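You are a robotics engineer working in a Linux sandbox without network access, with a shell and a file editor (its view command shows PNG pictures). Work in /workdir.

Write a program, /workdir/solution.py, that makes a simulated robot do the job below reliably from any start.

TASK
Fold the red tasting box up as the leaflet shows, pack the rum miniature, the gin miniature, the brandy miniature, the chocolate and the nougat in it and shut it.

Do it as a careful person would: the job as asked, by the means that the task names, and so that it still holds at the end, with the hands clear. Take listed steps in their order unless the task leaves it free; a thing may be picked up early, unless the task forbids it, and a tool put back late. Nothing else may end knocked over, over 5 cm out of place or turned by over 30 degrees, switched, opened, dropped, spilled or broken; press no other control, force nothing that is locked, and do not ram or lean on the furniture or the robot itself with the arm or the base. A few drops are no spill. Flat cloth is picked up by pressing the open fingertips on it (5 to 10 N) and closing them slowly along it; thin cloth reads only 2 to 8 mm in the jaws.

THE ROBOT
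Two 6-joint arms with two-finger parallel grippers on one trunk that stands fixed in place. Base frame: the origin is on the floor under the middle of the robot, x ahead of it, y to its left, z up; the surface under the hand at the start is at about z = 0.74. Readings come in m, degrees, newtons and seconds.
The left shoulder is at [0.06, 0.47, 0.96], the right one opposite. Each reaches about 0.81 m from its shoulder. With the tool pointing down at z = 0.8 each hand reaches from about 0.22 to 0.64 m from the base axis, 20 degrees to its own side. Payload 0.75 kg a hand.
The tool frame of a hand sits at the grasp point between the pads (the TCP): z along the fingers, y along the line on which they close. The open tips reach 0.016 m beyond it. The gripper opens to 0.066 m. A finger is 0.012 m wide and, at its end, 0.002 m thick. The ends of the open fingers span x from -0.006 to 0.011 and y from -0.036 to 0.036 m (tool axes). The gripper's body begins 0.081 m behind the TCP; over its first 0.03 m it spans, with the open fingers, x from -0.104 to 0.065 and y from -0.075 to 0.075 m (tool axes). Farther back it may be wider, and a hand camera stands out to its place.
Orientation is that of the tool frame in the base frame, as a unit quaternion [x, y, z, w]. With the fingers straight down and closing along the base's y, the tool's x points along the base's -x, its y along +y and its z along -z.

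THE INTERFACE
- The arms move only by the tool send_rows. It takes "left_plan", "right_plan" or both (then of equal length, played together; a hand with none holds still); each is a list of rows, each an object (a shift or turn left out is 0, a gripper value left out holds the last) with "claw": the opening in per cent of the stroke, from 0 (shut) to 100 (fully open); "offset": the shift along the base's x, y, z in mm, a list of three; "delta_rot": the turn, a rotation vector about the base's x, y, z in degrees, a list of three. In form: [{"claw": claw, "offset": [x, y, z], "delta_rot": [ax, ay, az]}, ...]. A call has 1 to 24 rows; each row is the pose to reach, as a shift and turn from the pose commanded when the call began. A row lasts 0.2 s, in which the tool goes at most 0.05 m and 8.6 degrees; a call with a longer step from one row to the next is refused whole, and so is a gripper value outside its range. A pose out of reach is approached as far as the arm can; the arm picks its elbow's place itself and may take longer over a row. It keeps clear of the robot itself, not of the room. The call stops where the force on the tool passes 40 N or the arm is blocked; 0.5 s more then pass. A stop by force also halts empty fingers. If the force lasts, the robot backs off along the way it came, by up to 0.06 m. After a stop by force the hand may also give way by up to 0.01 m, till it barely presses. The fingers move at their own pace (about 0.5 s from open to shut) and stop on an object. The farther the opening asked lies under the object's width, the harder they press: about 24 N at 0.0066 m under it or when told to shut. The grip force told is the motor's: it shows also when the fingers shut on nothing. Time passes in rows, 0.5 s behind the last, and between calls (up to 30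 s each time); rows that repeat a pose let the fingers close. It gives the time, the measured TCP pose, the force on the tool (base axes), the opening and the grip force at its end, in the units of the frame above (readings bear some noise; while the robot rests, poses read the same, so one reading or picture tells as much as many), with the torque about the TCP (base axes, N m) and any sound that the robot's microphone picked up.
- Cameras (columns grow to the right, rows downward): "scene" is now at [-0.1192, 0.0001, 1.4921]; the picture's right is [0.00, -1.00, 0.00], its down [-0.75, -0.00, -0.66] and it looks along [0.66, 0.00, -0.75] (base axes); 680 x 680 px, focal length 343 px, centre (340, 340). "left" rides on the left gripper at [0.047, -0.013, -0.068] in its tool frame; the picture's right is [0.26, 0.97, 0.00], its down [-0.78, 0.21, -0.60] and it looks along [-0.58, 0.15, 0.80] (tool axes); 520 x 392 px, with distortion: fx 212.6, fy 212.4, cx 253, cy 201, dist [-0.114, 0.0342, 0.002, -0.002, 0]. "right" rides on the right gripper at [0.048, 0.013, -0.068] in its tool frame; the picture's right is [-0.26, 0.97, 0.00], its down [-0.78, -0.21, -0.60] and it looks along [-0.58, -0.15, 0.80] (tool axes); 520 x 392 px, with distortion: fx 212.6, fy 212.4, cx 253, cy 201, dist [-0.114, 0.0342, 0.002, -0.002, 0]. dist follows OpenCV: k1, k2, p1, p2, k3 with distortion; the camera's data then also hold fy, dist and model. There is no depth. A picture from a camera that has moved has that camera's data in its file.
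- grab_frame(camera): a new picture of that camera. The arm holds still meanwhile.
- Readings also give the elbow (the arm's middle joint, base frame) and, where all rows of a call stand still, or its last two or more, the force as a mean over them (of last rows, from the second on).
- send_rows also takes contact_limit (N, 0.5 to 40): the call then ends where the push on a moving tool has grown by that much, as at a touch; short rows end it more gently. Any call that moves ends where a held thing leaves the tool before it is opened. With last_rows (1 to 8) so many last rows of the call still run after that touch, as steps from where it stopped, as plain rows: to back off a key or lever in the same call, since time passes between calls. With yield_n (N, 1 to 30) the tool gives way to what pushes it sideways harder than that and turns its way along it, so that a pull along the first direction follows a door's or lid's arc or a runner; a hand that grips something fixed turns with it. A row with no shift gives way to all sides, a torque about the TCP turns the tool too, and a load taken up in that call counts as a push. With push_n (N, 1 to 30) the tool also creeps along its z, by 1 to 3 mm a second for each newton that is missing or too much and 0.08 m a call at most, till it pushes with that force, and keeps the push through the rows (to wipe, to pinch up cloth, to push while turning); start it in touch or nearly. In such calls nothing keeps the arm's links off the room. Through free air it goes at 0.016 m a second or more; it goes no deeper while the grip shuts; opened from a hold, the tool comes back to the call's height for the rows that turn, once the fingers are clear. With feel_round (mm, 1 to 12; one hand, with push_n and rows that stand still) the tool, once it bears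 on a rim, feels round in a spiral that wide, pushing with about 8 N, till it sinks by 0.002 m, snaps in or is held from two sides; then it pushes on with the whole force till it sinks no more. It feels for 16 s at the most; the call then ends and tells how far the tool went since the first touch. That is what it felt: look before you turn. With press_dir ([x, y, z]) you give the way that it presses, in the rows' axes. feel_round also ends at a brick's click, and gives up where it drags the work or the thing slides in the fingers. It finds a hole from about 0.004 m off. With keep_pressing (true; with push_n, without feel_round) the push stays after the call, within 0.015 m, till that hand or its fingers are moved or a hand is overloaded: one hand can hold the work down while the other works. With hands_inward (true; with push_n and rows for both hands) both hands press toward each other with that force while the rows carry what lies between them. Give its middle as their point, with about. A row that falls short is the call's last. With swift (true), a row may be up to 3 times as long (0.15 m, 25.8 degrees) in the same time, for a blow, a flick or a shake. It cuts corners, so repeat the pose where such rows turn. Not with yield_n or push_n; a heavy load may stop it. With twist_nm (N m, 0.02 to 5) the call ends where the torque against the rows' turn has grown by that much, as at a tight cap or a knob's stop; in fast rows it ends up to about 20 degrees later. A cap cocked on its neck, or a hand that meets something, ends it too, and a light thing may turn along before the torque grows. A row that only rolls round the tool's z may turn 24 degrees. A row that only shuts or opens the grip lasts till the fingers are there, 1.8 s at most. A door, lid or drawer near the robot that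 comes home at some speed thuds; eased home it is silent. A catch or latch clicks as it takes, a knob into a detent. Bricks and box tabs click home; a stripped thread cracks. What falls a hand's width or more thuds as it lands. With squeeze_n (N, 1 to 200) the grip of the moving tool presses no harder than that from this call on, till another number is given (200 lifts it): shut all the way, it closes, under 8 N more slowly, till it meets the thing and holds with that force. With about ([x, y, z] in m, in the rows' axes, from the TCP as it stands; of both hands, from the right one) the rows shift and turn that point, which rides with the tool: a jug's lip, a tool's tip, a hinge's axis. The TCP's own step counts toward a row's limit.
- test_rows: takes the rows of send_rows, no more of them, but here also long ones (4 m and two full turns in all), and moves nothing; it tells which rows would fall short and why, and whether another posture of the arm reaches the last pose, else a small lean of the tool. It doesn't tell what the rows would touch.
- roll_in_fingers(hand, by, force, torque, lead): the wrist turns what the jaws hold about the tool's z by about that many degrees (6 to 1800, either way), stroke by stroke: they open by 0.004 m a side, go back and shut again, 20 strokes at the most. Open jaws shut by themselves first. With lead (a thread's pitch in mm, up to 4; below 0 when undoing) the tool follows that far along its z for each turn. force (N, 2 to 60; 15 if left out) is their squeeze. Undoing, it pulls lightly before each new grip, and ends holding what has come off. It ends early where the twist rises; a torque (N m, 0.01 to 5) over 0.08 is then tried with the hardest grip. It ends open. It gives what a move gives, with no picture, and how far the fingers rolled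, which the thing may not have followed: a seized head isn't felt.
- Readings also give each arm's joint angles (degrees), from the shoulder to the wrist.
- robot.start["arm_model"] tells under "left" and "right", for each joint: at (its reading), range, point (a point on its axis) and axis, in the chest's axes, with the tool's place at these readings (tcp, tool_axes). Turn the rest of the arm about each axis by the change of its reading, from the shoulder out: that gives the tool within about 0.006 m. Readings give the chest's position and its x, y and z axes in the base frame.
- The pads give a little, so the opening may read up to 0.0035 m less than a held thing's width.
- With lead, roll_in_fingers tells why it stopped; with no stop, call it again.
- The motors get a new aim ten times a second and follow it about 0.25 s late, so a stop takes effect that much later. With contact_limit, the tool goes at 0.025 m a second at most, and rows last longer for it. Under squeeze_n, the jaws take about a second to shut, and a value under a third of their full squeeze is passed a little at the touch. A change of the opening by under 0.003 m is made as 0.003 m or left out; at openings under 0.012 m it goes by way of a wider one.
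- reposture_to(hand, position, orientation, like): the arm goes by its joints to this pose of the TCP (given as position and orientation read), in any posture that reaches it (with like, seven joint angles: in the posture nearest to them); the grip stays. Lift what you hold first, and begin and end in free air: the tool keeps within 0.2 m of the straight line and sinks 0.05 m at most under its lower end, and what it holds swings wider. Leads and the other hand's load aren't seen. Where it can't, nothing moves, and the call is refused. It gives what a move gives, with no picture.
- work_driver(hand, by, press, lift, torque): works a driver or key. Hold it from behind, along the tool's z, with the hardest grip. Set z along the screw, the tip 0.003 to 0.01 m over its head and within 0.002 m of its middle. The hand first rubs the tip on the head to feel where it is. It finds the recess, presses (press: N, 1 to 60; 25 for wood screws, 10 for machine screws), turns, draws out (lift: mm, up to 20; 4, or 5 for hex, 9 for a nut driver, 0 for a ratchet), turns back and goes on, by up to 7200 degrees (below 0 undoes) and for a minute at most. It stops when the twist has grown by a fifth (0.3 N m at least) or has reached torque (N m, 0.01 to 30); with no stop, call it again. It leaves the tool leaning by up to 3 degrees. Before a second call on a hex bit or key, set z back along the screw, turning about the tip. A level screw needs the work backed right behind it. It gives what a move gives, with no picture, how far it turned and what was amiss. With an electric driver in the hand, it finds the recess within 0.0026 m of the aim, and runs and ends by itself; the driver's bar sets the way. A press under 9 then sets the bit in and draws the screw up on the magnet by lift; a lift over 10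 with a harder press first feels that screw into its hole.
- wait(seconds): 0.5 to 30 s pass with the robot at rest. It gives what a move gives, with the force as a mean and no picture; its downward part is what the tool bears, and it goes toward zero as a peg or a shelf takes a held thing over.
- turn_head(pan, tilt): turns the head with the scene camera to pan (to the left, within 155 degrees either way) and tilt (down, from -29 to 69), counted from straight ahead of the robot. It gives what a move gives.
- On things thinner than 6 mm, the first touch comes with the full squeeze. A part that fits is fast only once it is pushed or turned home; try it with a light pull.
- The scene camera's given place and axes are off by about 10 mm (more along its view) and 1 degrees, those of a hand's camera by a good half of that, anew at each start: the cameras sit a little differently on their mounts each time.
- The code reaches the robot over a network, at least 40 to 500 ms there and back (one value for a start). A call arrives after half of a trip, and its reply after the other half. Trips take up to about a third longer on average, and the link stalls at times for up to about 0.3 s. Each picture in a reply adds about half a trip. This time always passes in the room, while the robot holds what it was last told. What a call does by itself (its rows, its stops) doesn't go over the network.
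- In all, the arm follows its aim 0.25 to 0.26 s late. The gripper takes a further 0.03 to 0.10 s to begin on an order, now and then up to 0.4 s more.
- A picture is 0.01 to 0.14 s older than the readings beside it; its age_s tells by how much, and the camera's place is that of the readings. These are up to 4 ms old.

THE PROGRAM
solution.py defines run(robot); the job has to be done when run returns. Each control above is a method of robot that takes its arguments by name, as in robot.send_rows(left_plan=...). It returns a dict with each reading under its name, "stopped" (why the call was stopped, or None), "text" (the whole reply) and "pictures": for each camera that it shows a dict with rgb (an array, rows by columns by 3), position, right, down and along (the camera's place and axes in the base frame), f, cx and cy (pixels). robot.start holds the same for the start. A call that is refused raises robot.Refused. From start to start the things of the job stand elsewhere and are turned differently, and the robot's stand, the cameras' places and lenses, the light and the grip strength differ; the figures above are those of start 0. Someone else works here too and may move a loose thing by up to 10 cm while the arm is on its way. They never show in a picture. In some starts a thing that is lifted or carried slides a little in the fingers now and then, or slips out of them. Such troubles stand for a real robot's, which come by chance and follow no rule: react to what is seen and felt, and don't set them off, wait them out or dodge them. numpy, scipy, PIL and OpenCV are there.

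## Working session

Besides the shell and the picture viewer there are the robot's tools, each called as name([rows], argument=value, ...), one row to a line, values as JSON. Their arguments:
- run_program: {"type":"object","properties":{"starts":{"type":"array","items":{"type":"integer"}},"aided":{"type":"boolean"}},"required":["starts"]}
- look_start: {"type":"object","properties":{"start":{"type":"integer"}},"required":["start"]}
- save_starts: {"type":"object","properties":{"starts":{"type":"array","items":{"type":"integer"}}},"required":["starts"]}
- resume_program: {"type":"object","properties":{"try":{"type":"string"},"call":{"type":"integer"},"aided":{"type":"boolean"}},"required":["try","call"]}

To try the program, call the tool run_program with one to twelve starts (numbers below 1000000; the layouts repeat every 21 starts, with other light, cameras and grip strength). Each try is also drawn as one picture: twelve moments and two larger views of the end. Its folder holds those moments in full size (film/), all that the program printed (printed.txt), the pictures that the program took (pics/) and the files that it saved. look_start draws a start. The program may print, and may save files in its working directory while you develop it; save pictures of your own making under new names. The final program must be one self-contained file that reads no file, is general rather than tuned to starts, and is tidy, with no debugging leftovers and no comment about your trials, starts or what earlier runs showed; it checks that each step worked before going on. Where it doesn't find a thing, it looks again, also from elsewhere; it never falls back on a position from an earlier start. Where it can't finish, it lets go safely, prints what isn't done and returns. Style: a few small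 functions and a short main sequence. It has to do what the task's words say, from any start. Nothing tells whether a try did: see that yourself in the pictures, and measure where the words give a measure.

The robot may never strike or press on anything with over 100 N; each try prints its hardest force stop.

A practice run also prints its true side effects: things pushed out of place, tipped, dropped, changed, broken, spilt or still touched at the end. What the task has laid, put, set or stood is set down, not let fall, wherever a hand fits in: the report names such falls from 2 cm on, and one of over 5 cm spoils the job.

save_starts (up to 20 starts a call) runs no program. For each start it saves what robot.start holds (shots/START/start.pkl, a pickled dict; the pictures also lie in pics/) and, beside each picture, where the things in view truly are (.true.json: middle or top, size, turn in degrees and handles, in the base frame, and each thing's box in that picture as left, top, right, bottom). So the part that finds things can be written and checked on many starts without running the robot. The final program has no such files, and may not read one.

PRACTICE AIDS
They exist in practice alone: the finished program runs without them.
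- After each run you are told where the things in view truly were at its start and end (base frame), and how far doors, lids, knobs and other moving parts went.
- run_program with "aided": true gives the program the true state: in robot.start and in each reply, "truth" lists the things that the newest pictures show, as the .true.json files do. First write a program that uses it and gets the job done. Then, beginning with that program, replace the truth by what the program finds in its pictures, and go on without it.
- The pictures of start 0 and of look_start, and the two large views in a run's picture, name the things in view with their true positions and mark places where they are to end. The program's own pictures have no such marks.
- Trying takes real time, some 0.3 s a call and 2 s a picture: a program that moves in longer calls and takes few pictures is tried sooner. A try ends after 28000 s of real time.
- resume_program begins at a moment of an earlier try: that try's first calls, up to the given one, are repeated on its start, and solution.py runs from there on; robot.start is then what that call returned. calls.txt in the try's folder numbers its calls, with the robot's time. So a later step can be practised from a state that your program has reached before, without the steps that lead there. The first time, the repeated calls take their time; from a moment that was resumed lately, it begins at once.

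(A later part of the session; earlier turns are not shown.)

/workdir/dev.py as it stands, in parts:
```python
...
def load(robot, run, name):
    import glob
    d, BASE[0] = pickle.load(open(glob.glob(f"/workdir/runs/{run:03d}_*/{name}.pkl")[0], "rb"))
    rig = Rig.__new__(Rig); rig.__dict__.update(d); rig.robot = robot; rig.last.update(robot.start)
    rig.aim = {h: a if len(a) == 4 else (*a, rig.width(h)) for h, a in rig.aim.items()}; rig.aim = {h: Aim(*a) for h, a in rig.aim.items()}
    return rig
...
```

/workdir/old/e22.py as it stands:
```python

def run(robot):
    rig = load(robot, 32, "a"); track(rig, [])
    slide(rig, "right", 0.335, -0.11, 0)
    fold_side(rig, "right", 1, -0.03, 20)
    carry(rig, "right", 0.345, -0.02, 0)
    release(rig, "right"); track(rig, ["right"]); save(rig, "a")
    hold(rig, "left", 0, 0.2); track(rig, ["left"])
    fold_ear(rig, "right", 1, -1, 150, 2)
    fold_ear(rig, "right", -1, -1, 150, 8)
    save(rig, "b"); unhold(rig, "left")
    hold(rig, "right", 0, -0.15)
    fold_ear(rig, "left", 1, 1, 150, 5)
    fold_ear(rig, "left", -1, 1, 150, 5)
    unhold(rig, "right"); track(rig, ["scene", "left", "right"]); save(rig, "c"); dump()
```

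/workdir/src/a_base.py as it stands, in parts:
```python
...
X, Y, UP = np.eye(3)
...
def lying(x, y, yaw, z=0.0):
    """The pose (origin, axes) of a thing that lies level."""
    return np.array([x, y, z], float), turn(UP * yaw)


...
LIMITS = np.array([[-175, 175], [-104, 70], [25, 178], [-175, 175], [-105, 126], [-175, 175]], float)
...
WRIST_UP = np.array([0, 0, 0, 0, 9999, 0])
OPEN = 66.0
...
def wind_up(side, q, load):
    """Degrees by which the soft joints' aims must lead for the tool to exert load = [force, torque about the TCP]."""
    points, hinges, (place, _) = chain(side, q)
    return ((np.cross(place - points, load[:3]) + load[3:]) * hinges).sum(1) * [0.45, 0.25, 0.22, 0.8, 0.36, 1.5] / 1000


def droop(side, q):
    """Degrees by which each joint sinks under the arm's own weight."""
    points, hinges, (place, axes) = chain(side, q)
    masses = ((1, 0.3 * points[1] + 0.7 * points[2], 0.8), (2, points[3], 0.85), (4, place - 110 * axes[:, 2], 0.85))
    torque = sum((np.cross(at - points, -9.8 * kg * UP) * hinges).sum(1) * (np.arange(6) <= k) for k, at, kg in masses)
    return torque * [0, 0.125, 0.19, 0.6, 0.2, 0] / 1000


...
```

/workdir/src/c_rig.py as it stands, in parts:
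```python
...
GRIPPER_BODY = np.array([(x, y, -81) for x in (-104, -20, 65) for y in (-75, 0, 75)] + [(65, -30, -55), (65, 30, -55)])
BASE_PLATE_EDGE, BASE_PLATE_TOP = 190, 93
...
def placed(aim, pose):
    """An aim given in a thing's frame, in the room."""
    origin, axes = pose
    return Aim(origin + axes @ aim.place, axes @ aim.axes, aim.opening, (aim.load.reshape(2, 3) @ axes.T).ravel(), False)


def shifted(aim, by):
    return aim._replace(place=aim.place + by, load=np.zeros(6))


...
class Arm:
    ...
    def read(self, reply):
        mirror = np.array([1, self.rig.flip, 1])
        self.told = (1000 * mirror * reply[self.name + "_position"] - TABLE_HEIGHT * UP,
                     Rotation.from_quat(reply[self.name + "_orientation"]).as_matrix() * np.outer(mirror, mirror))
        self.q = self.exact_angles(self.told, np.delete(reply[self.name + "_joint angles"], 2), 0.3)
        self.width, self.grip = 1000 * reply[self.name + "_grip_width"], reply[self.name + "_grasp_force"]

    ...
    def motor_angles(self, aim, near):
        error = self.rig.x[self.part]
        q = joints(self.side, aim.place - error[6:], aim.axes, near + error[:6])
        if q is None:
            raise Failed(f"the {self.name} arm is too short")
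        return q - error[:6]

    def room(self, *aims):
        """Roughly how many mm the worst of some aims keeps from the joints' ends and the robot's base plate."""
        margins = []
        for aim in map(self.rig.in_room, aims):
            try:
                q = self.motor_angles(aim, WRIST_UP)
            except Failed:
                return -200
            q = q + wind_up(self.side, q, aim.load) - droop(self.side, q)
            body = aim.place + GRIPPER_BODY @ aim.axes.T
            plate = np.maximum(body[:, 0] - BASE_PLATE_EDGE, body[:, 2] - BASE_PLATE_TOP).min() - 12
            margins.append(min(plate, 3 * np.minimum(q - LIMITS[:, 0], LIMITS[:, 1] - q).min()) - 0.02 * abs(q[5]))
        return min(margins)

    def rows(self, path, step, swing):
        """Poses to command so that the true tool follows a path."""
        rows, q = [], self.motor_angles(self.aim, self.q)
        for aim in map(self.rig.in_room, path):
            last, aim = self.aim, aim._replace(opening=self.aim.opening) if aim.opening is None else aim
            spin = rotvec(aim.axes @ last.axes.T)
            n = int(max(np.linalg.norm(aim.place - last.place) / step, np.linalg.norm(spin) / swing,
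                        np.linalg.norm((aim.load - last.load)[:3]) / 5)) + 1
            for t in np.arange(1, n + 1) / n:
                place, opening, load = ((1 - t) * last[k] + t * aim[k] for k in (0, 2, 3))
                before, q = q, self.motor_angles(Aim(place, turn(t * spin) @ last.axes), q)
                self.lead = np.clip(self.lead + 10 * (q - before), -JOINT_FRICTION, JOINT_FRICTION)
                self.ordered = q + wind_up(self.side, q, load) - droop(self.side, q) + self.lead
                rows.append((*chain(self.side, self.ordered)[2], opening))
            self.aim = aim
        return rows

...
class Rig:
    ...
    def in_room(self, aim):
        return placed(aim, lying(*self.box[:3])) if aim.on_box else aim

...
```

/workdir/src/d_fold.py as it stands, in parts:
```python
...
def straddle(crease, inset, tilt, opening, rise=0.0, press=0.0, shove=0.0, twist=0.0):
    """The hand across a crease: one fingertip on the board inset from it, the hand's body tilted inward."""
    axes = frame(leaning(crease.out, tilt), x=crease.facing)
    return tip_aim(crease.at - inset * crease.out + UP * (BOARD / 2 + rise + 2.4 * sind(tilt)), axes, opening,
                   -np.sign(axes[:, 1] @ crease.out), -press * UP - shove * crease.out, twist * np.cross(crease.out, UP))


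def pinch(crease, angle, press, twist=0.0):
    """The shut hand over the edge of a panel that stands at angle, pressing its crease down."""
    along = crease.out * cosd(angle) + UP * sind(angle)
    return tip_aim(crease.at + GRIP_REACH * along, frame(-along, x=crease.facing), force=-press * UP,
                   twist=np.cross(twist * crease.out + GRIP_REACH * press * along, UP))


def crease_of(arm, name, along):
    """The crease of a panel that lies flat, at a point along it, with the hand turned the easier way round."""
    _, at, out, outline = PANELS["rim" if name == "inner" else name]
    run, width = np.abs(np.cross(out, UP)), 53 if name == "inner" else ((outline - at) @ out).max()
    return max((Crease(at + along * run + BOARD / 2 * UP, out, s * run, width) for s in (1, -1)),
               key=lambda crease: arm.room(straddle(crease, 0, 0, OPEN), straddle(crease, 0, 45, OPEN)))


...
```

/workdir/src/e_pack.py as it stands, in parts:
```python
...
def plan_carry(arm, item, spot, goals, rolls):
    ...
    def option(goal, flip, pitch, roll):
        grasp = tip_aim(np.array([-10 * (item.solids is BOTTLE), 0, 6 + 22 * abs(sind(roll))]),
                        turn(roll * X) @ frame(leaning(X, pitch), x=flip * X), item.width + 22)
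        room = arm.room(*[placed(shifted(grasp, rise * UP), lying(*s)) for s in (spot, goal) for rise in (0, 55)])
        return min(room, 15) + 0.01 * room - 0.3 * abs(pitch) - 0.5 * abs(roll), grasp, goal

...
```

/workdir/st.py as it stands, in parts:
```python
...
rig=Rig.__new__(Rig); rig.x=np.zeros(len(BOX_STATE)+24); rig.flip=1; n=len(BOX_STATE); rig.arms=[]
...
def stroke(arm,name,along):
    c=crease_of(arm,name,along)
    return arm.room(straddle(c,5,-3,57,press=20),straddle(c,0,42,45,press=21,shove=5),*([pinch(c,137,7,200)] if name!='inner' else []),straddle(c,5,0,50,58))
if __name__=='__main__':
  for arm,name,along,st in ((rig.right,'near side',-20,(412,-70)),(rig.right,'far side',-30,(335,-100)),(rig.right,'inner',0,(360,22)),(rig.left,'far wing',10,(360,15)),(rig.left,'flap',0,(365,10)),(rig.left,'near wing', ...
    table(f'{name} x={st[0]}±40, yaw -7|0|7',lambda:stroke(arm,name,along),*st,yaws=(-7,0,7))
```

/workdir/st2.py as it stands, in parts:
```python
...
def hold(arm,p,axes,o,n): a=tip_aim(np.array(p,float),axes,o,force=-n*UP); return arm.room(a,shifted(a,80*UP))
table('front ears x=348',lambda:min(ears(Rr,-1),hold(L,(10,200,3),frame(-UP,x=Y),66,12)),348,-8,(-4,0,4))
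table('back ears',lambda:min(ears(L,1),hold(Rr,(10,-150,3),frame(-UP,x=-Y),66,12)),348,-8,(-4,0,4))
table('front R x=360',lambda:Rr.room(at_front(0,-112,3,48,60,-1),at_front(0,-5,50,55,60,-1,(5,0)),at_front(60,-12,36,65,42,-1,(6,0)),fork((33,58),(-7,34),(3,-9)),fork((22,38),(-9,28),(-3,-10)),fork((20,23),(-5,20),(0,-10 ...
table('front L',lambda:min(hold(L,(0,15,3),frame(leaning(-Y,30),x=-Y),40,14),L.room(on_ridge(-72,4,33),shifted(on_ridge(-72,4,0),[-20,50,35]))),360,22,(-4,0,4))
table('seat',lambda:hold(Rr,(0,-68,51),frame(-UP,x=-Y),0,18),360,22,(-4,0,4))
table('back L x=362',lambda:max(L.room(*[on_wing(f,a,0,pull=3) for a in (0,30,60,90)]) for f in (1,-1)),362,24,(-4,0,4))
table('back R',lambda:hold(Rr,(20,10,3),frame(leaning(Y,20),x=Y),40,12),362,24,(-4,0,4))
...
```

run_program(starts=[0,3,10], aided=true)

```text
start 0: the program ran to its end; ended at 312 s after 161 calls; force stops 0; side effects: none; picture: runs/067_start0/film.png
truly, at the start (base frame, m): red tasting box middle [0.395, 0.125, 0.741], turned 137.0 degrees; rum miniature middle [0.529, -0.433, 0.75], turned -111.0 degrees; red tasting box inside top [0.394, 0.123, 0.743], turned 137.0 degrees; gin miniature middle [0.375, -0.299, 0.75], turned -10.0 degrees; brandy miniature middle [0.282, -0.233, 0.75], turned 91.0 degrees; chocolate middle [0.371, 0.387, 0.749], turned -27.0 degrees; nougat middle [0.645, 0.408, 0.749], turned 132.0 degrees; red tasting box left lid wing middle [0.345, -0.1, 0.741], turned to 0.0 degrees (shut 90.0, open 0.0); red tasting box lid middle [0.262, -0.02, 0.741], turned to -0.0 degrees (shut 90.0, open 0.0); red tasting box lid flap middle [0.201, -0.087, 0.741], turned to 0.0 degrees (shut 90.0, open 0.0); red tasting box left back ear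 middle [0.42, -0.034, 0.741], turned to 0.0 degrees (shut 90.0, open 0.0); red tasting box right back ear middle [0.235, 0.136, 0.741], turned to 0.0 degrees (shut 90.0, open 0.0); red tasting box back wall middle [0.327, 0.05, 0.741], turned to -0.0 degrees (shut 90.0, open 0.0); red tasting box right side middle [0.302, 0.21, 0.741], turned to 0.0 degrees (shut 90.0, open 0.0); red tasting box right lid wing middle [0.175, 0.056, 0.741], turned to 0.0 degrees (shut 90.0, open 0.0); red tasting box left side middle [0.488, 0.04, 0.741], turned to 0.0 degrees (shut 90.0, open 0.0)
truly, at the end (base frame, m): red tasting box middle [0.4, 0.123, 0.742], turned 138.0 degrees; rum miniature middle [0.529, -0.433, 0.75], turned -111.0 degrees; red tasting box inside top [0.398, 0.122, 0.743], turned 138.0 degrees; gin miniature middle [0.32, -0.434, 0.75], turned 180.0 degrees; brandy miniature middle [0.401, -0.436, 0.75], turned 179.0 degrees; chocolate middle [0.326, 0.414, 0.749], turned -91.0 degrees; nougat middle [0.469, 0.413, 0.749], turned 89.0 degrees; red tasting box front wall middle [0.467, 0.198, 0.742], turned to 0.0 degrees (shut 90.0, open 0.0); red tasting box left side middle [0.493, 0.039, 0.742], turned to 0.0 degrees (shut 90.0, open 0.0); red tasting box back wall middle [0.332, 0.048, 0.742], turned to -0.0 degrees (shut 90.0, open 0.0); red tasting box wall top middle [0.486, 0.218, 0.742], turned to -0.0 degrees (shut 90.0, open 0.0); red tasting box right side middle [0.307, 0.207, 0.742], turned to 0.0 degrees (shut 90.0, open 0.0); red tasting box left front ear middle [0.561, 0.115, 0.742], turned to 0.0 degrees (shut 90.0, open 0.0); red tasting box inner wall middle [0.504, 0.238, 0.742], turned to -0.0 degrees (shut 90.0, open 0.0); red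 tasting box left back ear middle [0.425, -0.036, 0.742], turned to 0.0 degrees (shut 90.0, open 0.0); red tasting box right front ear middle [0.376, 0.283, 0.742], turned to 0.0 degrees (shut 90.0, open 0.0)
truly, parts that move: red tasting box left lid wing turns from 90 (shut) to 0 (open) degrees: 0 at the start, 0 to 0 on the way, 0 at the end; red tasting box lid turns from 90 (shut) to 0 (open) degrees: -0 at the start, -0 to -0 on the way, -0 at the end; red tasting box lid flap turns from 90 (shut) to 0 (open) degrees: 0 at the start, 0 to 0 on the way, 0 at the end; red tasting box left back ear turns from 90 (shut) to 0 (open) degrees: 0 at the start, 0 to 0 on the way, 0 at the end; red tasting box right back ear turns from 90 (shut) to 0 (open) degrees: 0 at the start, 0 to 0.1 on the way, 0.1 at the end; red tasting box back wall turns from 90 (shut) to 0 (open) degrees: -0 at the start, -0 to -0 on the way, -0 at the end; red tasting box right side turns from 90 (shut) to 0 (open) degrees: 0 at the start, 0 to 0 on the way, 0 at the end; red tasting box right lid wing turns from 90 (shut) to 0 (open) degrees: 0 at the start, 0 to 0 on the way, 0 at the end
FAILED fold the sides up 161 the box won't slide to its place
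0@0 1@35 2@111  real 233s (moves 184 pics 34)

start 3: the program ran to its end; ended at 407 s after 220 calls; force stops 0; side effects: none; picture: runs/067_start3/film.png
truly, at the start (base frame, m): red tasting box middle [0.428, -0.013, 0.741], turned 26.0 degrees; rum miniature middle [0.328, -0.3, 0.75], turned 148.0 degrees; red tasting box inside top [0.427, -0.012, 0.743], turned 26.0 degrees; gin miniature middle [0.655, -0.208, 0.75], turned -54.0 degrees; brandy miniature middle [0.304, -0.435, 0.75], turned 155.0 degrees; chocolate middle [0.37, 0.347, 0.749], turned 138.0 degrees; nougat middle [0.421, 0.486, 0.749], turned 125.0 degrees; red tasting box left front ear middle [0.36, -0.161, 0.741], turned to -0.0 degrees (shut 90.0, open 0.0); red tasting box inner wall middle [0.496, -0.153, 0.741], turned to -0.0 degrees (shut 90.0, open 0.0); red tasting box wall top middle [0.484, -0.129, 0.741], turned to -0.0 degrees (shut 90.0, open 0.0); red tasting box front wall middle [0.472, -0.104, 0.741], turned to -0.0 degrees (shut 90.0, open 0.0); red tasting box lid middle [0.342, 0.163, 0.741], turned to -0.0 degrees (shut 90.0, open 0.0); red tasting box left side middle [0.315, -0.069, 0.741], turned to 0.0 degrees (shut 90.0, open 0.0); red tasting box back wall middle [0.383, 0.077, 0.741], turned to -0.0 degrees (shut 90.0, open 0.0); red tasting box left lid wing middle [0.237, 0.115, 0.741], turned to 0.0 degrees (shut 90.0, open 0.0); red tasting box left back ear middle [0.271, 0.021, 0.741], turned to 0.0 degrees (shut 90.0, open 0.0)
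truly, at the end (base frame, m): red tasting box middle [0.422, -0.112, 0.742], turned 0.0 degrees; rum miniature middle [0.392, -0.436, 0.75], turned -1.0 degrees; red tasting box inside top [0.422, -0.111, 0.743], turned 0.0 degrees; gin miniature middle [0.474, -0.436, 0.75], turned 0.0 degrees; brandy miniature middle [0.304, -0.435, 0.75], turned 155.0 degrees; chocolate middle [0.319, 0.419, 0.749], turned 90.0 degrees; nougat middle [0.421, 0.486, 0.749], turned 125.0 degrees; red tasting box lid middle [0.42, 0.084, 0.741], turned to 0.0 degrees (shut 90.0, open 0.0); red tasting box front wall middle [0.423, -0.213, 0.742], turned to 0.0 degrees (shut 90.0, open 0.0); red tasting box lid flap middle [0.42, 0.175, 0.742], turned to 0.1 degrees (shut 90.0, open 0.0); red tasting box wall top middle [0.423, -0.24, 0.742], turned to -0.0 degrees (shut 90.0, open 0.0); red tasting box back wall middle [0.421, -0.012, 0.742], turned to -0.0 degrees (shut 90.0, open 0.0); red tasting box left lid wing middle [0.305, 0.086, 0.742], turned to 0.2 degrees (shut 90.0, open 0.0); red tasting box left side middle [0.301, -0.113, 0.755], turned to 35.4 degrees (shut 90.0, open 0.0); red tasting box inner wall middle [0.423, -0.267, 0.742], turned to -0.0 degrees (shut 90.0, open 0.0); red tasting box right lid wing middle [0.536, 0.088, 0.742], turned to 0.1 degrees (shut 90.0, open 0.0)
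truly, parts that move: red tasting box left front ear turns from 90 (shut) to 0 (open) degrees: -0 at the start, -0 to -0 on the way, 0 at the end; red tasting box inner wall turns from 90 (shut) to 0 (open) degrees: -0 at the start, -0 to -0 on the way, -0 at the end; red tasting box wall top turns from 90 (shut) to 0 (open) degrees: -0 at the start, -0 to -0 on the way, -0 at the end; red tasting box front wall turns from 90 (shut) to 0 (open) degrees: -0 at the start, -0 to -0 on the way, 0 at the end; red tasting box lid turns from 90 (shut) to 0 (open) degrees: -0 at the start, -0 to -0 on the way, 0 at the end; red tasting box left side turns from 90 (shut) to 0 (open) degrees: 0 at the start, 0 to 65 on the way, 35.4 at the end; red tasting box back wall turns from 90 (shut) to 0 (open) degrees: -0 at the start, -0 to -0 on the way, -0 at the end; red tasting box left lid wing turns from 90 (shut) to 0 (open) degrees: 0 at the start, 0 to 0.2 on the way, 0.2 at the end
FAILED fold the sides up 220 the box won't slide to its place
0@0 1@35 2@100 ns35 real 329s (moves 266 pics 44)

start 10: the program ran to its end; ended at 597 s after 307 calls; force stops 1, the hardest at 40 N; side effects: tasting box lid is still touched; picture: runs/067_start10/film.png
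truly, at the start (base frame, m): red tasting box middle [0.33, -0.012, 0.741], turned 25.0 degrees; rum miniature middle [0.278, -0.242, 0.75], turned -102.0 degrees; red tasting box inside top [0.329, -0.011, 0.743], turned 25.0 degrees; gin miniature middle [0.437, -0.333, 0.75], turned -48.0 degrees; brandy miniature middle [0.246, -0.389, 0.75], turned 156.0 degrees; chocolate middle [0.367, 0.34, 0.749], turned 111.0 degrees; nougat middle [0.496, 0.434, 0.749], turned 41.0 degrees; red tasting box inner wall middle [0.396, -0.153, 0.741], turned to -0.0 degrees (shut 90.0, open 0.0); red tasting box wall top middle [0.384, -0.128, 0.741], turned to -0.0 degrees (shut 90.0, open 0.0); red tasting box front wall middle [0.373, -0.104, 0.741], turned to -0.0 degrees (shut 90.0, open 0.0); red tasting box back wall middle [0.287, 0.079, 0.741], turned to -0.0 degrees (shut 90.0, open 0.0); red tasting box left front ear middle [0.26, -0.158, 0.741], turned to -0.0 degrees (shut 90.0, open 0.0); red tasting box lid middle [0.247, 0.165, 0.741], turned to -0.0 degrees (shut 90.0, open 0.0); red tasting box right front ear middle [0.487, -0.052, 0.741], turned to -0.0 degrees (shut 90.0, open 0.0); red tasting box left back ear middle [0.174, 0.025, 0.741], turned to 0.0 degrees (shut 90.0, open 0.0); red tasting box right back ear middle [0.401, 0.132, 0.741], turned to 0.0 degrees (shut 90.0, open 0.0)
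truly, at the end (base frame, m): red tasting box middle [0.301, -0.094, 0.742], turned -4.0 degrees; rum miniature middle [0.479, -0.427, 0.75], turned 0.0 degrees; red tasting box inside top [0.301, -0.093, 0.743], turned -4.0 degrees; gin miniature middle [0.4, -0.428, 0.75], turned 0.0 degrees; brandy miniature middle [0.319, -0.428, 0.75], turned 0.0 degrees; chocolate middle [0.32, 0.398, 0.749], turned 90.0 degrees; nougat middle [0.496, 0.434, 0.749], turned 41.0 degrees; red tasting box lid middle [0.316, 0.101, 0.741], turned to 0.0 degrees (shut 90.0, open 0.0); red tasting box front wall middle [0.293, -0.195, 0.742], turned to 0.1 degrees (shut 90.0, open 0.0); red tasting box lid flap middle [0.324, 0.192, 0.742], turned to 0.1 degrees (shut 90.0, open 0.0); red tasting box wall top middle [0.291, -0.222, 0.742], turned to -0.0 degrees (shut 90.0, open 0.0); red tasting box left side middle [0.196, -0.086, 0.765], turned to 80.5 degrees (shut 90.0, open 0.0); red tasting box back wall middle [0.309, 0.006, 0.741], turned to -0.0 degrees (shut 90.0, open 0.0); red tasting box left lid wing middle [0.202, 0.113, 0.742], turned to 0.2 degrees (shut 90.0, open 0.0); red tasting box right lid wing middle [0.432, 0.095, 0.742], turned to 0.9 degrees (shut 90.0, open 0.0); red tasting box left front ear middle [0.187, -0.188, 0.765], turned to -1.0 degrees (shut 90.0, open 0.0)
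truly, parts that move: red tasting box inner wall turns from 90 (shut) to 0 (open) degrees: -0 at the start, -0 to -0 on the way, -0 at the end; red tasting box wall top turns from 90 (shut) to 0 (open) degrees: -0 at the start, -0 to -0 on the way, -0 at the end; red tasting box front wall turns from 90 (shut) to 0 (open) degrees: -0 at the start, -0 to 0.6 on the way, 0.1 at the end; red tasting box back wall turns from 90 (shut) to 0 (open) degrees: -0 at the start, -0 to 1.7 on the way, -0 at the end; red tasting box left front ear turns from 90 (shut) to 0 (open) degrees: -0 at the start, -3.4 to 0.1 on the way, -1 at the end; red tasting box lid turns from 90 (shut) to 0 (open) degrees: -0 at the start, -0 to -0 on the way, 0 at the end; red tasting box right front ear turns from 90 (shut) to 0 (open) degrees: -0 at the start, -0 to 0.4 on the way, 0.4 at the end; red tasting box left back ear turns from 90 (shut) to 0 (open) degrees: 0 at the start, -3.6 to 0.1 on the way, -1.1 at the end
FAILED fold the sides up 307 stopped in row 8 (right hand): the force on the tool passed its limit at 40 N (the readings are from after the
0@0 1@35 2@108 ns80 nfe-1 fw1 real 497s (moves 435 pics 42)
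```

```bash
cd /workdir && cat > tr <<'E'
#!/bin/sh
# ./tr RUN_startS [from to] compact trace; FIT lines only with FIT=1
f=$(ls -d runs/$1* | head -1)/trace.txt
awk -v a=${2:-0} -v b=${3:-99999} -v fit=${FIT:-0} '(($1+0>=a && $1+0<=b) || /^ENDED/) && (fit || $2!="FIT")' $f | sed -E 's/ \[[ 0-9.e-]*\]$//; s/<(fold_sides|fold_front|crease_wings_and_flap|clear_table|pack|shut|fold_up|fold_ears)//g; s/(go|work)<//; s/ +/ /g; s/\[ /[/g; s/ \]/]/g' | cut -c1-${W:-200}
E
./tr 067_start0 111 135; echo; ./tr 067_start3 100 220 | grep -v travel | head -60
```

```text
112 travel<bring R[-12 -42 98] e[-11 -6 30] F[-5 0 0] w65.5 g0 | | 395 -125 43 
113 travel<bring R[0 -35 66] e[0 0 -2] F[0 0 2] w65.5 g0 | | 395 -125 43 
116 bring R[0 -34 3] e[0 1 0] F[-3 -1 22] w65.5 g0 | | 395 -125 43 
117 bring R[14 -16 3] e[-2 10 0] F[-10 3 22] w64.0 g0 | | 396 -124 42 
118 bring R[16 -16 66] e[1 0 -2] F[0 0 -3] w65.5 g0 | | 398 -123 42 
120 travel<bring R[2 -34 67] e[2 1 -1] F[6 0 -2] w65.5 g0 | | 398 -123 42 
123 bring R[-1 -34 3] e[-1 1 0] F[-5 0 21] w65.5 g0 | | 398 -123 42 
124 bring R[13 -14 3] e[0 12 0] F[-7 3 20] w64.4 g0 | | 398 -123 42 
125 bring R[14 -13 67] e[0 0 -1] F[1 0 -3] w65.5 g0 | | 399 -123 42 
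127 travel<bring R[1 -35 69] e[1 0 1] F[6 1 -2] w65.5 g0 | | 399 -123 42 
130 bring R[-1 -36 3] e[-1 -1 0] F[-5 1 20] w64.8 g0 | | 399 -123 42 
131 bring R[12 -14 3] e[0 11 0] F[-5 3 21] w64.8 g0 | | 399 -123 42 
132 bring R[12 -13 67] e[-1 2 -1] F[1 0 -3] w65.5 g0 | | 399 -123 42 
134 travel<bring R[0 -35 67] e[0 0 -1] F[6 0 -2] w65.5 g0 | | 399 -123 42 
ENDED the box won't slide to its place

105 bring L[0 215 3] e[0 0 0] F[-1 1 23] w64.0 g0 R[-3 -37 3] e[-3 -2 0] F[-5 -2 22] w64.8 g0 | | 428 -14 26 
106 bring L[47 94 2] e[5 5 -1] F[-4 13 22] w64.8 g0 R[-80 -124 3] e[0 5 0] F[6 3 9] w65.9 g0 | | 431 -117 2 
107 bring L[48 94 65] e[1 0 -2] F[0 0 -3] w65.9 g0 R[-82 -126 67] e[-1 -1 -1] F[0 -1 -3] w65.9 g0 | | 431 -118 2 
113 bring L[1 217 3] e[1 2 0] F[-6 5 22] w65.9 g0 R[-1 -37 3] e[-1 -2 0] F[-7 -4 22] w65.3 g0 | | 431 -118 2 
114 bring L[-3 216 4] e[5 2 1] F[6 -6 10] w65.3 g0 R[-11 -41 4] e[8 -5 1] F[9 4 8] w65.3 g0 | | 426 -119 1 
115 bring L[-3 215 69] e[1 -1 0] F[0 0 -4] w65.9 g0 R[-12 -41 70] e[-1 0 1] F[0 0 -2] w65.9 g0 | | 426 -118 1 
121 bring L[1 216 4] e[1 1 1] F[-5 5 21] w65.6 g0 R[0 -35 4] e[0 0 1] F[-3 0 19] w65.6 g0 | | 426 -118 1 
122 bring L[0 216 4] e[5 2 1] F[7 -6 10] w65.6 g0 R[-6 -39 4] e[7 -3 1] F[7 2 7] w65.3 g0 | | 425 -118 1 
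123 bring L[-1 216 68] e[-1 1 -2] F[1 0 -3] w65.9 g0 R[-5 -38 68] e[1 1 -1] F[-1 0 -3] w65.9 g0 | | 424 -118 1 
129 bring L[-1 217 4] e[-1 2 1] F[-4 2 24] w65.1 g0 R[1 -35 3] e[1 0 0] F[1 0 20] w65.9 g0 | | 424 -118 1 
130 bring L[-2 217 4] e[3 4 1] F[-1 2 12] w65.9 g0 R[-5 -39 4] e[7 -2 1] F[8 4 8] w65.1 g0 | | 424 -118 1 
131 bring L[-1 217 67] e[1 -1 -2] F[1 -2 -2] w65.9 g0 R[-5 -39 69] e[0 0 0] F[0 0 -3] w65.9 g0 | | 424 -118 1 
137 prise R[-124 -21 27] e[1 -1 -1] F[1 1 2] w56.4 g0 | | 424 -118 1 
138 settle<prise R[-124 -21 6] e[1 -1 0] F[1 0 2] w56.4 g0 | | 424 -118 1 
139 prise R[-126 -22 3] e[-2 -2 1] F[-4 -4 31] w50.5 g13 | | 420 -117 1 
140 prise R[-125 -22 10] e[0 -2 0] F[-6 -5 25] w49.7 g11 | ns18 | 420 -117 1 
141 prise R[-125 -22 16] e[-2 -1 0] F[-9 -5 25] w44.6 g11 | ns32 | 420 -117 1 
142 prise R[-122 -21 20] e[-4 -1 0] F[-9 -5 26] w44.6 g12 | ns45 | 420 -117 1 
143 wait<prise R[-122 -21 20] e[-3 -1 0] F[-9 -5 25] w44.6 g11 | ns45 | 421 -117 1 
144 let_go R[-122 -20 27] e[-1 1 5] F[4 4 2] w65.6 g0 | ns22 | 425 -116 1 
145 let_go R[-123 -20 67] e[-1 1 0] F[4 4 -2] w65.9 g0 | ns22 | 425 -116 1 
149 prise R[-125 -21 27] e[-2 -1 -1] F[0 0 2] w52.4 g0 | ns22 | 425 -116 1 
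150 settle<prise R[-124 -19 7] e[-1 1 0] F[0 0 2] w52.4 g0 | ns22 | 425 -116 1 
151 settle<prise R[-124 -20 5] e[-1 0 -2] F[1 2 1] w52.4 g0 | ns22 | 425 -116 1 
152 settle<prise R[-124 -20 6] e[-1 0 -1] F[-2 -2 -1] w52.4 g0 | ns22 | 425 -116 1 
153 settle<prise R[-122 -18 7] e[1 2 0] F[2 3 -2] w52.4 g0 | ns22 | 425 -116 1 
154 settle<prise R[-125 -20 7] e[-1 0 0] F[1 2 -2] w52.4 g0 | ns22 | 425 -116 1 
155 prise R[-121 -21 4] e[2 -1 1] F[-3 -2 24] w45.6 g13 | ns22 | 425 -116 1 
156 prise R[-120 -21 10] e[3 -1 1] F[-6 -4 24] w44.8 g13 | ns37 | 425 -116 1 
157 prise R[-120 -20 14] e[1 0 -1] F[-5 -3 23] w41.6 g10 | ns50 | 425 -116 1 
158 prise R[-116 -20 18] e[1 0 0] F[-6 -3 23] w40.8 g12 | ns65 | 425 -116 1 
159 wait<prise R[-116 -20 18] e[1 0 0] F[-6 -2 23] w40.8 g11 | ns65 | 425 -116 1 
160 let_go R[-113 -17 27] e[3 3 6] F[-2 1 0] w65.3 g0 | ns35 | 434 -113 1 
161 let_go R[-115 -20 66] e[1 1 1] F[5 4 -3] w65.6 g0 | ns35 | 434 -113 1 
169 bring L[2 216 3] e[2 1 0] F[-2 2 21] w65.9 g0 R[0 -37 3] e[0 -2 0] F[-2 -3 22] w65.6 g0 | ns35 | 434 -113 1 
170 bring L[-2 215 4] e[13 7 1] F[8 -3 12] w65.3 g0 R[-15 -44 4] e[8 -2 1] F[7 4 8] w65.1 g0 | ns35 | 429 -114 1 
171 bring L[1 214 66] e[2 0 -3] F[0 -1 -2] w65.9 g0 R[-14 -43 68] e[1 1 -1] F[0 0 -2] w65.6 g0 | ns35 | 428 -114 1 
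177 bring L[-1 214 3] e[-1 -1 0] F[-1 2 22] w65.9 g0 R[1 -36 3] e[1 -1 0] F[-2 -1 21] w65.3 g0 | ns35 | 428 -114 1 
178 bring L[-2 214 4] e[8 4 1] F[8 -4 12] w65.3 g0 R[-9 -41 4] e[7 -1 1] F[8 6 7] w65.1 g0 | ns35 | 426 -115 1 
179 bring L[-2 214 65] e[1 0 -4] F[-1 0 -2] w65.9 g0 R[-9 -41 71] e[0 0 3] F[0 0 -3] w65.6 g0 | ns35 | 425 -114 0 
185 bring L[-1 218 3] e[-1 3 0] F[-3 2 24] w65.1 g0 R[2 -35 3] e[2 0 0] F[1 -1 21] w65.3 g0 | ns35 | 425 -114 0 
186 bring L[-2 217 3] e[7 8 0] F[2 0 11] w65.6 g0 R[-6 -40 4] e[8 1 1] F[9 5 9] w64.8 g0 | ns35 | 425 -114 0 
187 bring L[0 218 68] e[2 1 -1] F[0 -2 -3] w65.9 g0 R[-5 -39 68] e[1 1 -2] F[0 -1 -3] w65.6 g0 | ns35 | 425 -114 0 
193 bring L[0 218 4] e[0 3 1] F[-4 3 20] w65.6 g0 R[-1 -37 3] e[-1 -2 0] F[-2 -2 21] w65.3 g0 | ns35 | 425 -114 0 
194 bring L[-1 218 4] e[8 8 1] F[5 -1 14] w65.6 g0 R[-6 -40 4] e[7 0 1] F[8 5 7] w64.8 g0 | ns35 | 425 -114 0 
195 bring L[-2 219 66] e[-1 1 -3] F[1 -1 -2] w65.9 g0 R[-6 -41 67] e[0 0 -2] F[0 0 -3] w65.6 g0 | ns35 | 425 -114 0 
201 bring L[-2 217 3] e[-2 2 0] F[0 1 19] w65.9 g0 R[0 -35 3] e[0 0 0] F[-5 -3 19] w65.3 g0 | ns35 | 425 -114 0 
202 bring L[-2 217 4] e[6 8 1] F[3 1 11] w65.9 g0 R[-7 -40 4] e[5 1 1] F[9 5 7] w64.8 g0 | ns35 | 424 -114 0 
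203 bring L[-2 217 69] e[0 0 1] F[1 -2 -2] w65.9 g0 R[-6 -39 70] e[1 1 1] F[0 0 -3] w65.6 g0 | ns35 | 424 -113 0 
209 bring L[0 217 4] e[0 2 1] F[-3 3 19] w65.9 g0 R[0 -36 4] e[0 -1 1] F[-3 -4 21] w65.6 g0 | ns35 | 424 -113 0 
210 bring L[0 217 4] e[7 9 1] F[-2 5 20] w65.9 g0 R[-6 -40 4] e[6 1 1] F[9 5 8] w64.8 g0 | ns35 | 424 -113 0 
211 bring L[-1 217 69] e[-1 0 0] F[1 -1 -3] w65.9 g0 R[-5 -40 69] e[0 0 0] F[0 0 -3] w65.6 g0 | ns35 | 423 -112 1 
217 bring L[-3 216 3] e[-2 1 0] F[-4 3 21] w65.3 g0 R[0 -37 3] e[0 -2 0] F[1 -1 22] w65.3 g0 | ns35 | 423 -112 1 
218 bring L[-2 216 3] e[3 8 0] F[-7 10 22] w65.1 g0 R[-6 -42 4] e[5 1 1] F[8 6 7] w65.1 g0 | ns35 | 422 -113 0 
219 bring L[-2 215 68] e[0 -1 0] F[0 0 -1] w65.9 g0 R[-6 -42 71] e[0 -1 2] F[-1 0 -4] w65.6 g0 | ns35 | 422 -112 0 
220 FAILED bring the box won't slide to its place
ENDED the box won't slide to its place
```

```bash
cd /workdir && FIT=1 ./tr 067_start3 218 220; ./tr 067_start10 108 307 | grep -v -e travel -e 'settle<' -e 'let_go' -e ' wait' | cut -c1-150 | tail -52
```

```text
218 bring L[-2 216 3] e[3 8 0] F[-7 10 22] w65.1 g0 R[-6 -42 4] e[5 1 1] F[8 6 7] w65.1 g0 | ns35 | 422 -113 0 
219 bring L[-2 215 68] e[0 -1 0] F[0 0 -1] w65.9 g0 R[-6 -42 71] e[0 -1 2] F[-1 0 -4] w65.6 g0 | ns35 | 422 -112 0 
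220 FIT s 209/209 box [433.2 -104.9 1.] err [11.2 7.1 1.] ns35/35
220 FAILED bring the box won't slide to its place
ENDED the box won't slide to its place
147 prise R[-122 -21 10] e[4 -1 0] F[-6 -5 22] w48.9 g12 | ns23 | 416 -110 3 
148 prise R[-121 -21 15] e[2 -1 0] F[-5 -3 22] w44.4 g13 | ns36 | 417 -110 3 
149 prise R[-117 -20 20] e[1 0 1] F[-7 -3 24] w44.1 g13 | ns50 | 417 -110 3 
156 prise R[-123 -19 26] e[0 2 -2] F[0 1 1] w51.6 g0 | ns25 | 419 -108 3 
162 prise R[-120 -18 4] e[3 2 1] F[-3 -4 28] w45.9 g14 | ns26 | 419 -108 3 
163 prise R[-121 -18 9] e[2 2 0] F[-3 0 20] w40.2 g13 | ns40 | 420 -108 3 
164 prise R[-119 -17 14] e[0 2 1] F[-5 0 21] w39.9 g12 | ns54 | 420 -108 3 
165 prise R[-115 -17 19] e[1 3 1] F[-3 1 22] w39.0 g13 | ns69 | 420 -108 3 
172 overbend R[-131 -20 60] e[1 0 2] F[3 3 -2] w54.3 g0 | ns39 | 421 -107 4 
176 overbend R[-127 -17 22] e[4 3 8] F[-3 -5 16] w14.1 g22 | ns50 | 418 -106 3 
177 overbend R[-84 -17 22] e[3 3 7] F[1 2 14] w2.1 g23 | ns136 nfe-1 nbe-1 | 419 -105 4 
179 overbend R[-101 -18 29] e[0 2 7] F[0 0 8] w2.1 g23 | ns93 nfe-1 nbe-1 | 420 -104 4 
190 bring L[0 214 3] e[0 -1 0] F[1 0 21] w65.4 g0 R[1 -37 4] e[1 -2 1] F[-5 -3 23] w63.9 g0 | ns81 | 420 -104 4 
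191 bring L[-72 228 4] e[11 3 1] F[5 -2 8] w64.5 g0 R[-93 -31 4] e[10 -7 1] F[7 1 9] w65.1 g0 | ns81 nfe-1 | 345 -99 1 
192 bring L[-72 228 68] e[0 0 -2] F[-1 0 -3] w65.7 g0 R[-92 -31 71] e[1 0 1] F[0 1 -3] w66.0 g0 | ns81 nfe-1 | 343 -99 2 
198 bring L[0 214 3] e[0 -1 0] F[0 0 18] w65.4 g0 R[0 -37 4] e[0 -2 1] F[-2 -2 23] w65.4 g0 | ns81 | 343 -99 2 
199 bring L[-3 213 4] e[7 1 1] F[5 -4 9] w64.8 g0 R[-11 -39 4] e[7 -2 1] F[8 4 8] w65.1 g0 | ns81 nfe-1 | 337 -100 1 
200 bring L[-3 214 68] e[1 1 0] F[1 0 -3] w65.7 g0 R[-11 -39 69] e[0 1 -1] F[0 0 -3] w66.0 g0 | ns81 nfe-1 | 336 -100 1 
207 prise R[124 -30 27] e[-1 0 -1] F[-5 -4 1] w56.7 g0 | ns81 fbe1 | 336 -100 1 
211 prise R[126 -31 3] e[2 -1 1] F[-3 -2 24] w51.6 g14 | ns81 fbe1 | 339 -100 1 
212 prise R[125 -31 10] e[-1 -2 1] F[6 2 18] w50.7 g12 | ns81 nfe-1 fs19 fbe1 | 339 -100 1 
213 prise R[110 -32 4] e[-13 -1 -12] F[-1 0 10] w0.0 g0 | ns81 nfe-1 fs6 fbe1 | 343 -100 1 
219 prise R[124 -30 29] e[-1 0 1] F[1 0 1] w57.0 g0 | ns81 fs6 fbe1 | 320 -99 -1 
222 prise R[126 -31 3] e[2 -1 1] F[-3 -3 25] w51.9 g14 | ns81 fs6 fbe1 | 323 -100 -1 
223 prise R[125 -31 10] e[-1 -1 0] F[4 1 18] w48.6 g12 | ns81 fs23 fbe1 | 322 -100 -1 
224 prise R[124 -31 15] e[1 -1 0] F[5 2 16] w44.4 g12 | ns81 nfe-1 fs35 fbe1 | 321 -99 -1 
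225 prise R[124 -31 16] e[9 -1 -2] F[4 1 16] w44.4 g12 | ns81 nfe-1 fs35 fbe1 | 321 -99 -1 !! right hand out of reach, approached as far as the arm ca
232 prise R[115 -28 21] e[-9 2 -7] F[0 0 2] w55.5 g0 | ns81 nfe-1 fs16 fbe1 | 313 -99 -2 
238 prise R[124 -30 4] e[0 0 1] F[-3 -3 29] w55.2 g13 | fr1 ns81 fbe1 fw1 | 318 -103 -1 
239 prise R[112 -27 5] e[-15 4 -5] F[-5 -2 20] w10.5 g2 | ns81 nfe-1 fs6 fbe1 | 328 -101 0 
245 prise R[123 -30 27] e[-2 0 -1] F[-4 -4 1] w56.4 g0 | ns81 fs6 fbe1 fw1 | 318 -99 -2 
250 prise R[125 -30 2] e[1 0 1] F[-1 -1 24] w51.0 g14 | ns81 fs6 fbe1 fw1 | 320 -99 -1 
251 prise R[125 -31 10] e[-1 -1 0] F[6 2 17] w44.7 g14 | ns81 fs24 fbe1 fw1 | 318 -99 -2 
252 prise R[123 -31 15] e[2 -1 0] F[7 2 16] w44.4 g13 | ns81 nfe-1 fs37 fbe1 | 318 -99 -2 
253 prise R[123 -31 15] e[8 -1 -2] F[7 2 15] w44.4 g12 | ns81 nfe-1 fs37 fbe1 | 318 -99 -2 !! right hand out of reach, approached as far as the arm ca
260 prise R[116 -29 22] e[-8 1 -6] F[1 1 2] w53.4 g0 | ns81 nfe-1 fs17 fbe1 | 310 -98 -3 
266 prise R[124 -30 4] e[0 0 1] F[-2 -2 31] w51.6 g13 | ns81 fbe1 fw1 | 315 -100 -3 
267 prise R[109 -28 4] e[-17 2 -5] F[-7 -5 20] w3.9 g2 | ns81 nfe-1 fs7 fbe1 | 323 -100 -2 
273 prise R[125 -32 28] e[0 -2 0] F[-5 -4 1] w55.8 g0 | ns81 fs7 fbe1 fw1 | 314 -98 -3 
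275 prise R[122 -32 3] e[-2 -2 0] F[-3 -2 31] w53.1 g11 | ns81 fs7 fbe1 fw1 | 314 -98 -3 
276 prise R[121 -32 10] e[-6 -2 0] F[-1 -2 22] w52.2 g12 | ns81 nfe-1 fs22 fbe1 | 314 -97 -3 
277 prise R[121 -33 14] e[-3 -2 -2] F[-1 -1 20] w44.7 g13 | ns81 nfe-1 fs32 fbe1 | 312 -97 -4 
278 prise R[121 -32 14] e[6 -2 -3] F[-2 -5 22] w44.4 g14 | ns81 nfe-1 fs32 fbe1 | 312 -97 -4 !! right hand out of reach, approached as far as the arm 
285 prise R[121 -28 24] e[-3 2 -4] F[2 0 1] w55.8 g0 | ns81 fs13 fbe1 fw1 | 307 -96 -4 
291 prise R[122 -29 4] e[-2 1 1] F[-1 -2 29] w51.9 g13 | ns81 fs12 fbe1 fw1 | 307 -95 -4 
292 prise R[121 -30 10] e[-6 0 0] F[3 2 19] w51.0 g12 | ns81 fs28 fbe1 fw1 | 307 -95 -4 
293 prise R[120 -30 14] e[-3 0 -2] F[3 2 17] w44.4 g12 | ns80 nfe-1 fs37 | 305 -95 -4 
294 prise R[120 -30 14] e[6 0 -3] F[1 -2 18] w44.4 g12 | ns80 nfe-1 fs37 | 305 -95 -4 !! right hand out of reach, approached as far as the arm can: ro
306 bring L[-1 215 3] e[-1 0 0] F[-1 1 26] w65.4 g0 R[-4 -34 3] e[-4 0 0] F[0 -2 26] w64.5 g0 | ns80 nfe-1 fw1 | 299 -94 -5 
307 bring L[0 213 4] e[-14 4 1] F[-2 1 6] w65.1 g0 R[-2 -36 4] e[-38 4 1] F[0 1 -1] w62.7 g0 | ns80 nfe-1 fw1 | 301 -94 -4 !! stopped in row 8 (right 
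307 FAILED bring stopped in row 8 (right hand): the force on the tool passed its limit at 40 N (the readings are from after the stop); the commanded p
ENDED stopped in row 8 (right hand): the force on the tool passed its limit at 40 N (the readings are from after the stop); the commanded pose is now 
```

```bash
cd /workdir && cat > lg.py <<'E'
import pickle,sys,glob
log=pickle.load(open(glob.glob(f'runs/{sys.argv[1]}*/log.pkl')[0],'rb'))
for n,who,r,x,arms in log:
    if str(n) in sys.argv[2:]: print(n,who,'L',r['left_joint angles'],'R',r['right_joint angles'],[l for l in r['text'].split('\n') if 'reach' in l or 'stopped' in l or 'heard' in l])
E
python3 lg.py 067_start10 222 223 224 225 226 227 228 307; grep -n "far\|def lift\|def bend" old/e22.py old/steps.py | head -20
```

```text
222 work<prise<fold_up L [11.5, -15.5, 0.0, 116.3, -1.5, 78.7, 10.6] R [39.8, 49.2, 0.0, 71.8, 1.9, 62.7, 130.6] []
223 work<prise<fold_up L [11.5, -15.6, 0.0, 116.3, -1.4, 78.7, 10.6] R [44.6, 41.3, 0.0, 87.6, -14.5, 43.7, 146.5] []
224 work<prise<fold_up L [11.5, -15.6, 0.0, 116.3, -1.4, 78.7, 10.6] R [49.4, 38.1, 0.0, 97.5, -41.6, 34.0, 174.8] []
225 work<prise<fold_up L [11.5, -15.6, 0.0, 116.3, -1.4, 78.7, 10.6] R [49.4, 38.1, 0.0, 97.6, -41.9, 33.9, 175.1] ['right hand out of reach, approached as far as the arm can: row 2 (row 2: joint 6 at its end (1 is at the shoulder); short by 0.008 m and 5.0 degrees)']
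226 wait<prise<fold_up L [11.4, -15.6, 0.0, 116.3, -1.4, 78.7, 10.6] R [49.4, 38.1, 0.0, 97.6, -41.9, 33.9, 175.1] []
227 work<let_go<fold_up L [11.4, -15.6, 0.0, 116.3, -1.4, 78.7, 10.7] R [49.5, 38.0, 0.0, 97.8, -42.6, 33.8, 175.8] ['right hand out of reach, approached as far as the arm can: row 1 (row 1: joint 6 at its end (1 is at the shoulder); short by 0.009 m and 5.0 degrees)']
228 work<let_go<fold_up L [11.4, -15.6, 0.0, 116.3, -1.4, 78.7, 10.7] R [50.5, 32.8, 0.0, 98.1, -36.3, 38.9, 168.6] []
307 bring<fold_up<fold_sides L [54.9, 36.8, 0.0, 96.2, -1.1, 48.6, -38.4] R [55.1, 33.9, 0.0, 102.5, -0.1, 46.2, -33.4] ['stopped in row 8 (right hand): the force on the tool passed its limit at 40 N (the readings are from after the stop); the commanded pose is now the measured one']
old/steps.py:1:def lift(rig, h, get, a0):
old/steps.py:26:def bend(rig, h, get, a0, hold, to=None):
```

```bash
cd /workdir && python3 - <<'E'
p='src/c_rig.py'; s=open(p).read()
a=s.index("    def room("); b=s.index("    def rows(")
s=s[:a]+'''    def room(self, *path):
        """Roughly how many mm a path keeps from the joints' ends and the robot's base plate."""
        aims = [self.rig.in_room(aim) for aim in path]
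        try:
            angles = np.unwrap([self.motor_angles(aim, WRIST_UP) for aim in aims], period=360, axis=0)
        except Failed:
            return -200
        margins = []
        for aim, q in zip(aims, angles):
            q = q + wind_up(self.side, q, aim.load) - droop(self.side, q)
            body = aim.place + GRIPPER_BODY @ aim.axes.T
            plate = np.maximum(body[:, 0] - BASE_PLATE_EDGE, body[:, 2] - BASE_PLATE_TOP).min() - 12
            margins.append(min(plate, 3 * np.minimum(q - LIMITS[:, 0], LIMITS[:, 1] - q).min()) - 0.02 * abs(q[5]))
        return min(margins)

'''+s[b:]
open(p,'w').write(s)
p='src/e_pack.py'; s=open(p).read()
s=s.replace("room = arm.room(*[placed(shifted(grasp, rise * UP), lying(*s)) for s in (spot, goal) for rise in (0, 55)])","room = min(arm.room(*[placed(shifted(grasp, rise * UP), lying(*s)) for rise in (0, 55)]) for s in (spot, goal))")
open(p,'w').write(s)
p='src/d_fold.py'; s=open(p).read()
s=s.replace("key=lambda crease: arm.room(straddle(crease, 0, 0, OPEN), straddle(crease, 0, 45, OPEN)))","key=lambda crease: arm.room(*[straddle(crease, 0, tilt, OPEN) for tilt in (0, 25, 48)]))")
open(p,'w').write(s)
s=open('st.py').read()
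s=s.replace("straddle(c,0,42,45,press=21,shove=5),*([pinch(c,137,7,200)] if name!='inner' else []),straddle(c,5,0,50,58))","straddle(c,0,25,45),straddle(c,0,42,45,press=21,shove=5),*([pinch(c,137,7,200)] if name!='inner' else []),straddle(c,0,25,45),straddle(c,5,0,50,58))")
s=s.replace("(412,-70)","(425,-112)").replace("(360,22)","(360,4)").replace("(412,5)","(432,15)").replace("yaws=(-7,0,7))","yaws=(-7,7),span=30,d=15)")
open('st.py','w').write(s)
E
python3 st.py; sed -i 's/348,-8,(-4,0,4)/364,4,(-4,4),30,15/; s/360,22,(-4,0,4)/368,15,(-4,4),30,15/; s/362,24,(-4,0,4)/385,15,(-4,4),30,15/' st2.py; python3 st2.py | awk '/^[a-z]/ && !/^y/ {print; n=0; next} {n++; if (n%2==1) print}'
```

```text
near side x=425±40, yaw -7|0|7
y -142  -11   -6    9   24   25  |  -11   -7   12   26   17  |
y -127  -11   -6    9   24   19  |  -11   -7   12   20   10  |
y -112  -11   -6    9   21   12  |  -11   -7   12   13    2  |
y  -97  -11   -6    9   15    4  |  -11   -7   12    5   -8  |
y  -82  -11   -6    9    6   -1  |  -11   -7    7   -5  -23  |
far side x=335±40, yaw -7|0|7
y -130   56   71   68   61   54  |   57   61   54   47   39  |
y -115   56   69   63   57   49  |   58   55   48   41   32  |
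y -100   56   64   58   51   44  |   56   49   42   34   25  |
y  -85   56   59   53   45   38  |   50   43   35   26   16  |
y  -70   56   53   47   39   31  |   43   36   27   17    5  |
inner x=360±40, yaw -7|0|7
y  -26   39   41   36   32   26  |   45   40   37   32   26  |
y  -11   38   33   28   23   17  |   37   35   29   24   17  |
y    4   30   24   20   14    6  |   29   26   21   14    7  |
y   19   20   14   10    2   -8  |   21   17   10    3   -7  |
y   34    9    4   -4  -15  -36  |   12    5   -3  -13  -30  |
far wing x=360±40, yaw -7|0|7
y  -15   60   53   45   36   26  |   55   70   77   71   65  |
y    0   64   57   50   42   33  |   55   70   81   75   69  |
y   15   68   62   54   47   38  |   55   70   85   79   72  |
y   30   72   66   59   51   43  |   55   70   85   82   76  |
y   45   76   69   62   55   47  |   55   70   85   85   79  |
flap x=365±40, yaw -7|0|7
y  -20   58   54   50   45   40  |   27   42   57   53   48  |
y   -5   64   60   55   51   46  |   27   42   57   58   54  |
y   10   68   65   60   56   51  |   27   42   57   63   59  |
y   25   73   69   65   61   56  |   27   42   57   68   63  |
y   40   77   73   69   65   61  |   27   42   57   72   68  |
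near wing x=432±40, yaw -7|0|7
y  -15   16   31   26   17    6  |  -11  -11   -3   12   27  |
y    0   16   31   31   23   13  |  -11  -11   -3   12   27  |
y   15   16   31   35   27   18  |  -11  -11   -3   12   27  |
y   30   16   31   39   31   23  |  -11  -11   -3   12   27  |
y   45   16   31   43   35   27  |  -11  -11   -3   12   27  |
front ears x=348
y  -26   -2    4   14   21   21  |   -4    9   21   21   21  |
y    4   -2    4   14   21   18  |   -4    9   21   15 -200  |
y   34   -2    4   14  -25 -200  |   -4    7 -200 -200 -200  |
back ears
y  -26   -4    9   -8 -200 -200  |   -2    4   14    6 -200  |
y    4   -4    9   21   21   -0  |   -2    4   14   21   21  |
y   34   -4    9   21   21   21  |   -2    3   14   21   21  |
front R x=360
y  -15   54   68   62   56   49  |   66   61   54   47   40  |
y   15   54   55   49   42   33  |   53   46   39   31   21  |
y   45   46   39   31   22   11  |   36   28   19    6  -26  |
front L
y  -15   21   28   26   20   14  |   17   11    3   -9 -200  |
y   15   21   28   28   27   31  |   22   28   28   28   25  |
y   45   21   28   28   27   31  |   22   28   28   28   33  |
seat
y  -15   52   67   82   84   79  |   58   73   86   81   75  |
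y   15   52   67   76   71   65  |   58   73   73   67   61  |
y   45   52   66   61   55   48  |   58   63   57   50   43  |
back L x=362
y  -15    5    5    5   17   32  |   -4    5    2   -6 -200  |
y   15    5    5    5   17   32  |   -4    5    5    5    5  |
y   45    5    5    4   17   32  |   -4    5    5    5    5  |
back R
y  -15   68   64   59   53   48  |   65   60   55   49   43  |
y   15   56   51   46   40   33  |   52   47   41   35   27  |
y   45   42   36   30   23   15  |   37   31   24   16    6  |
shut L
y  -15   11   26   31   31   31  |  -31  -21   -6   10   25  |
y   15   11   26   31   31   31  |  -31  -21   -6   10   25  |
y   45   11   26   31   31   31  |  -31  -21   -6   10   25  |
shut R
y  -15   64   79   76   70   63  |   80   72   64   55   45  |
y   15   64   68   62   55   47  |   68   61   52   42   26  |
y   45   58   52   39   14 -200  |   51   40   16  -36 -200  |
```

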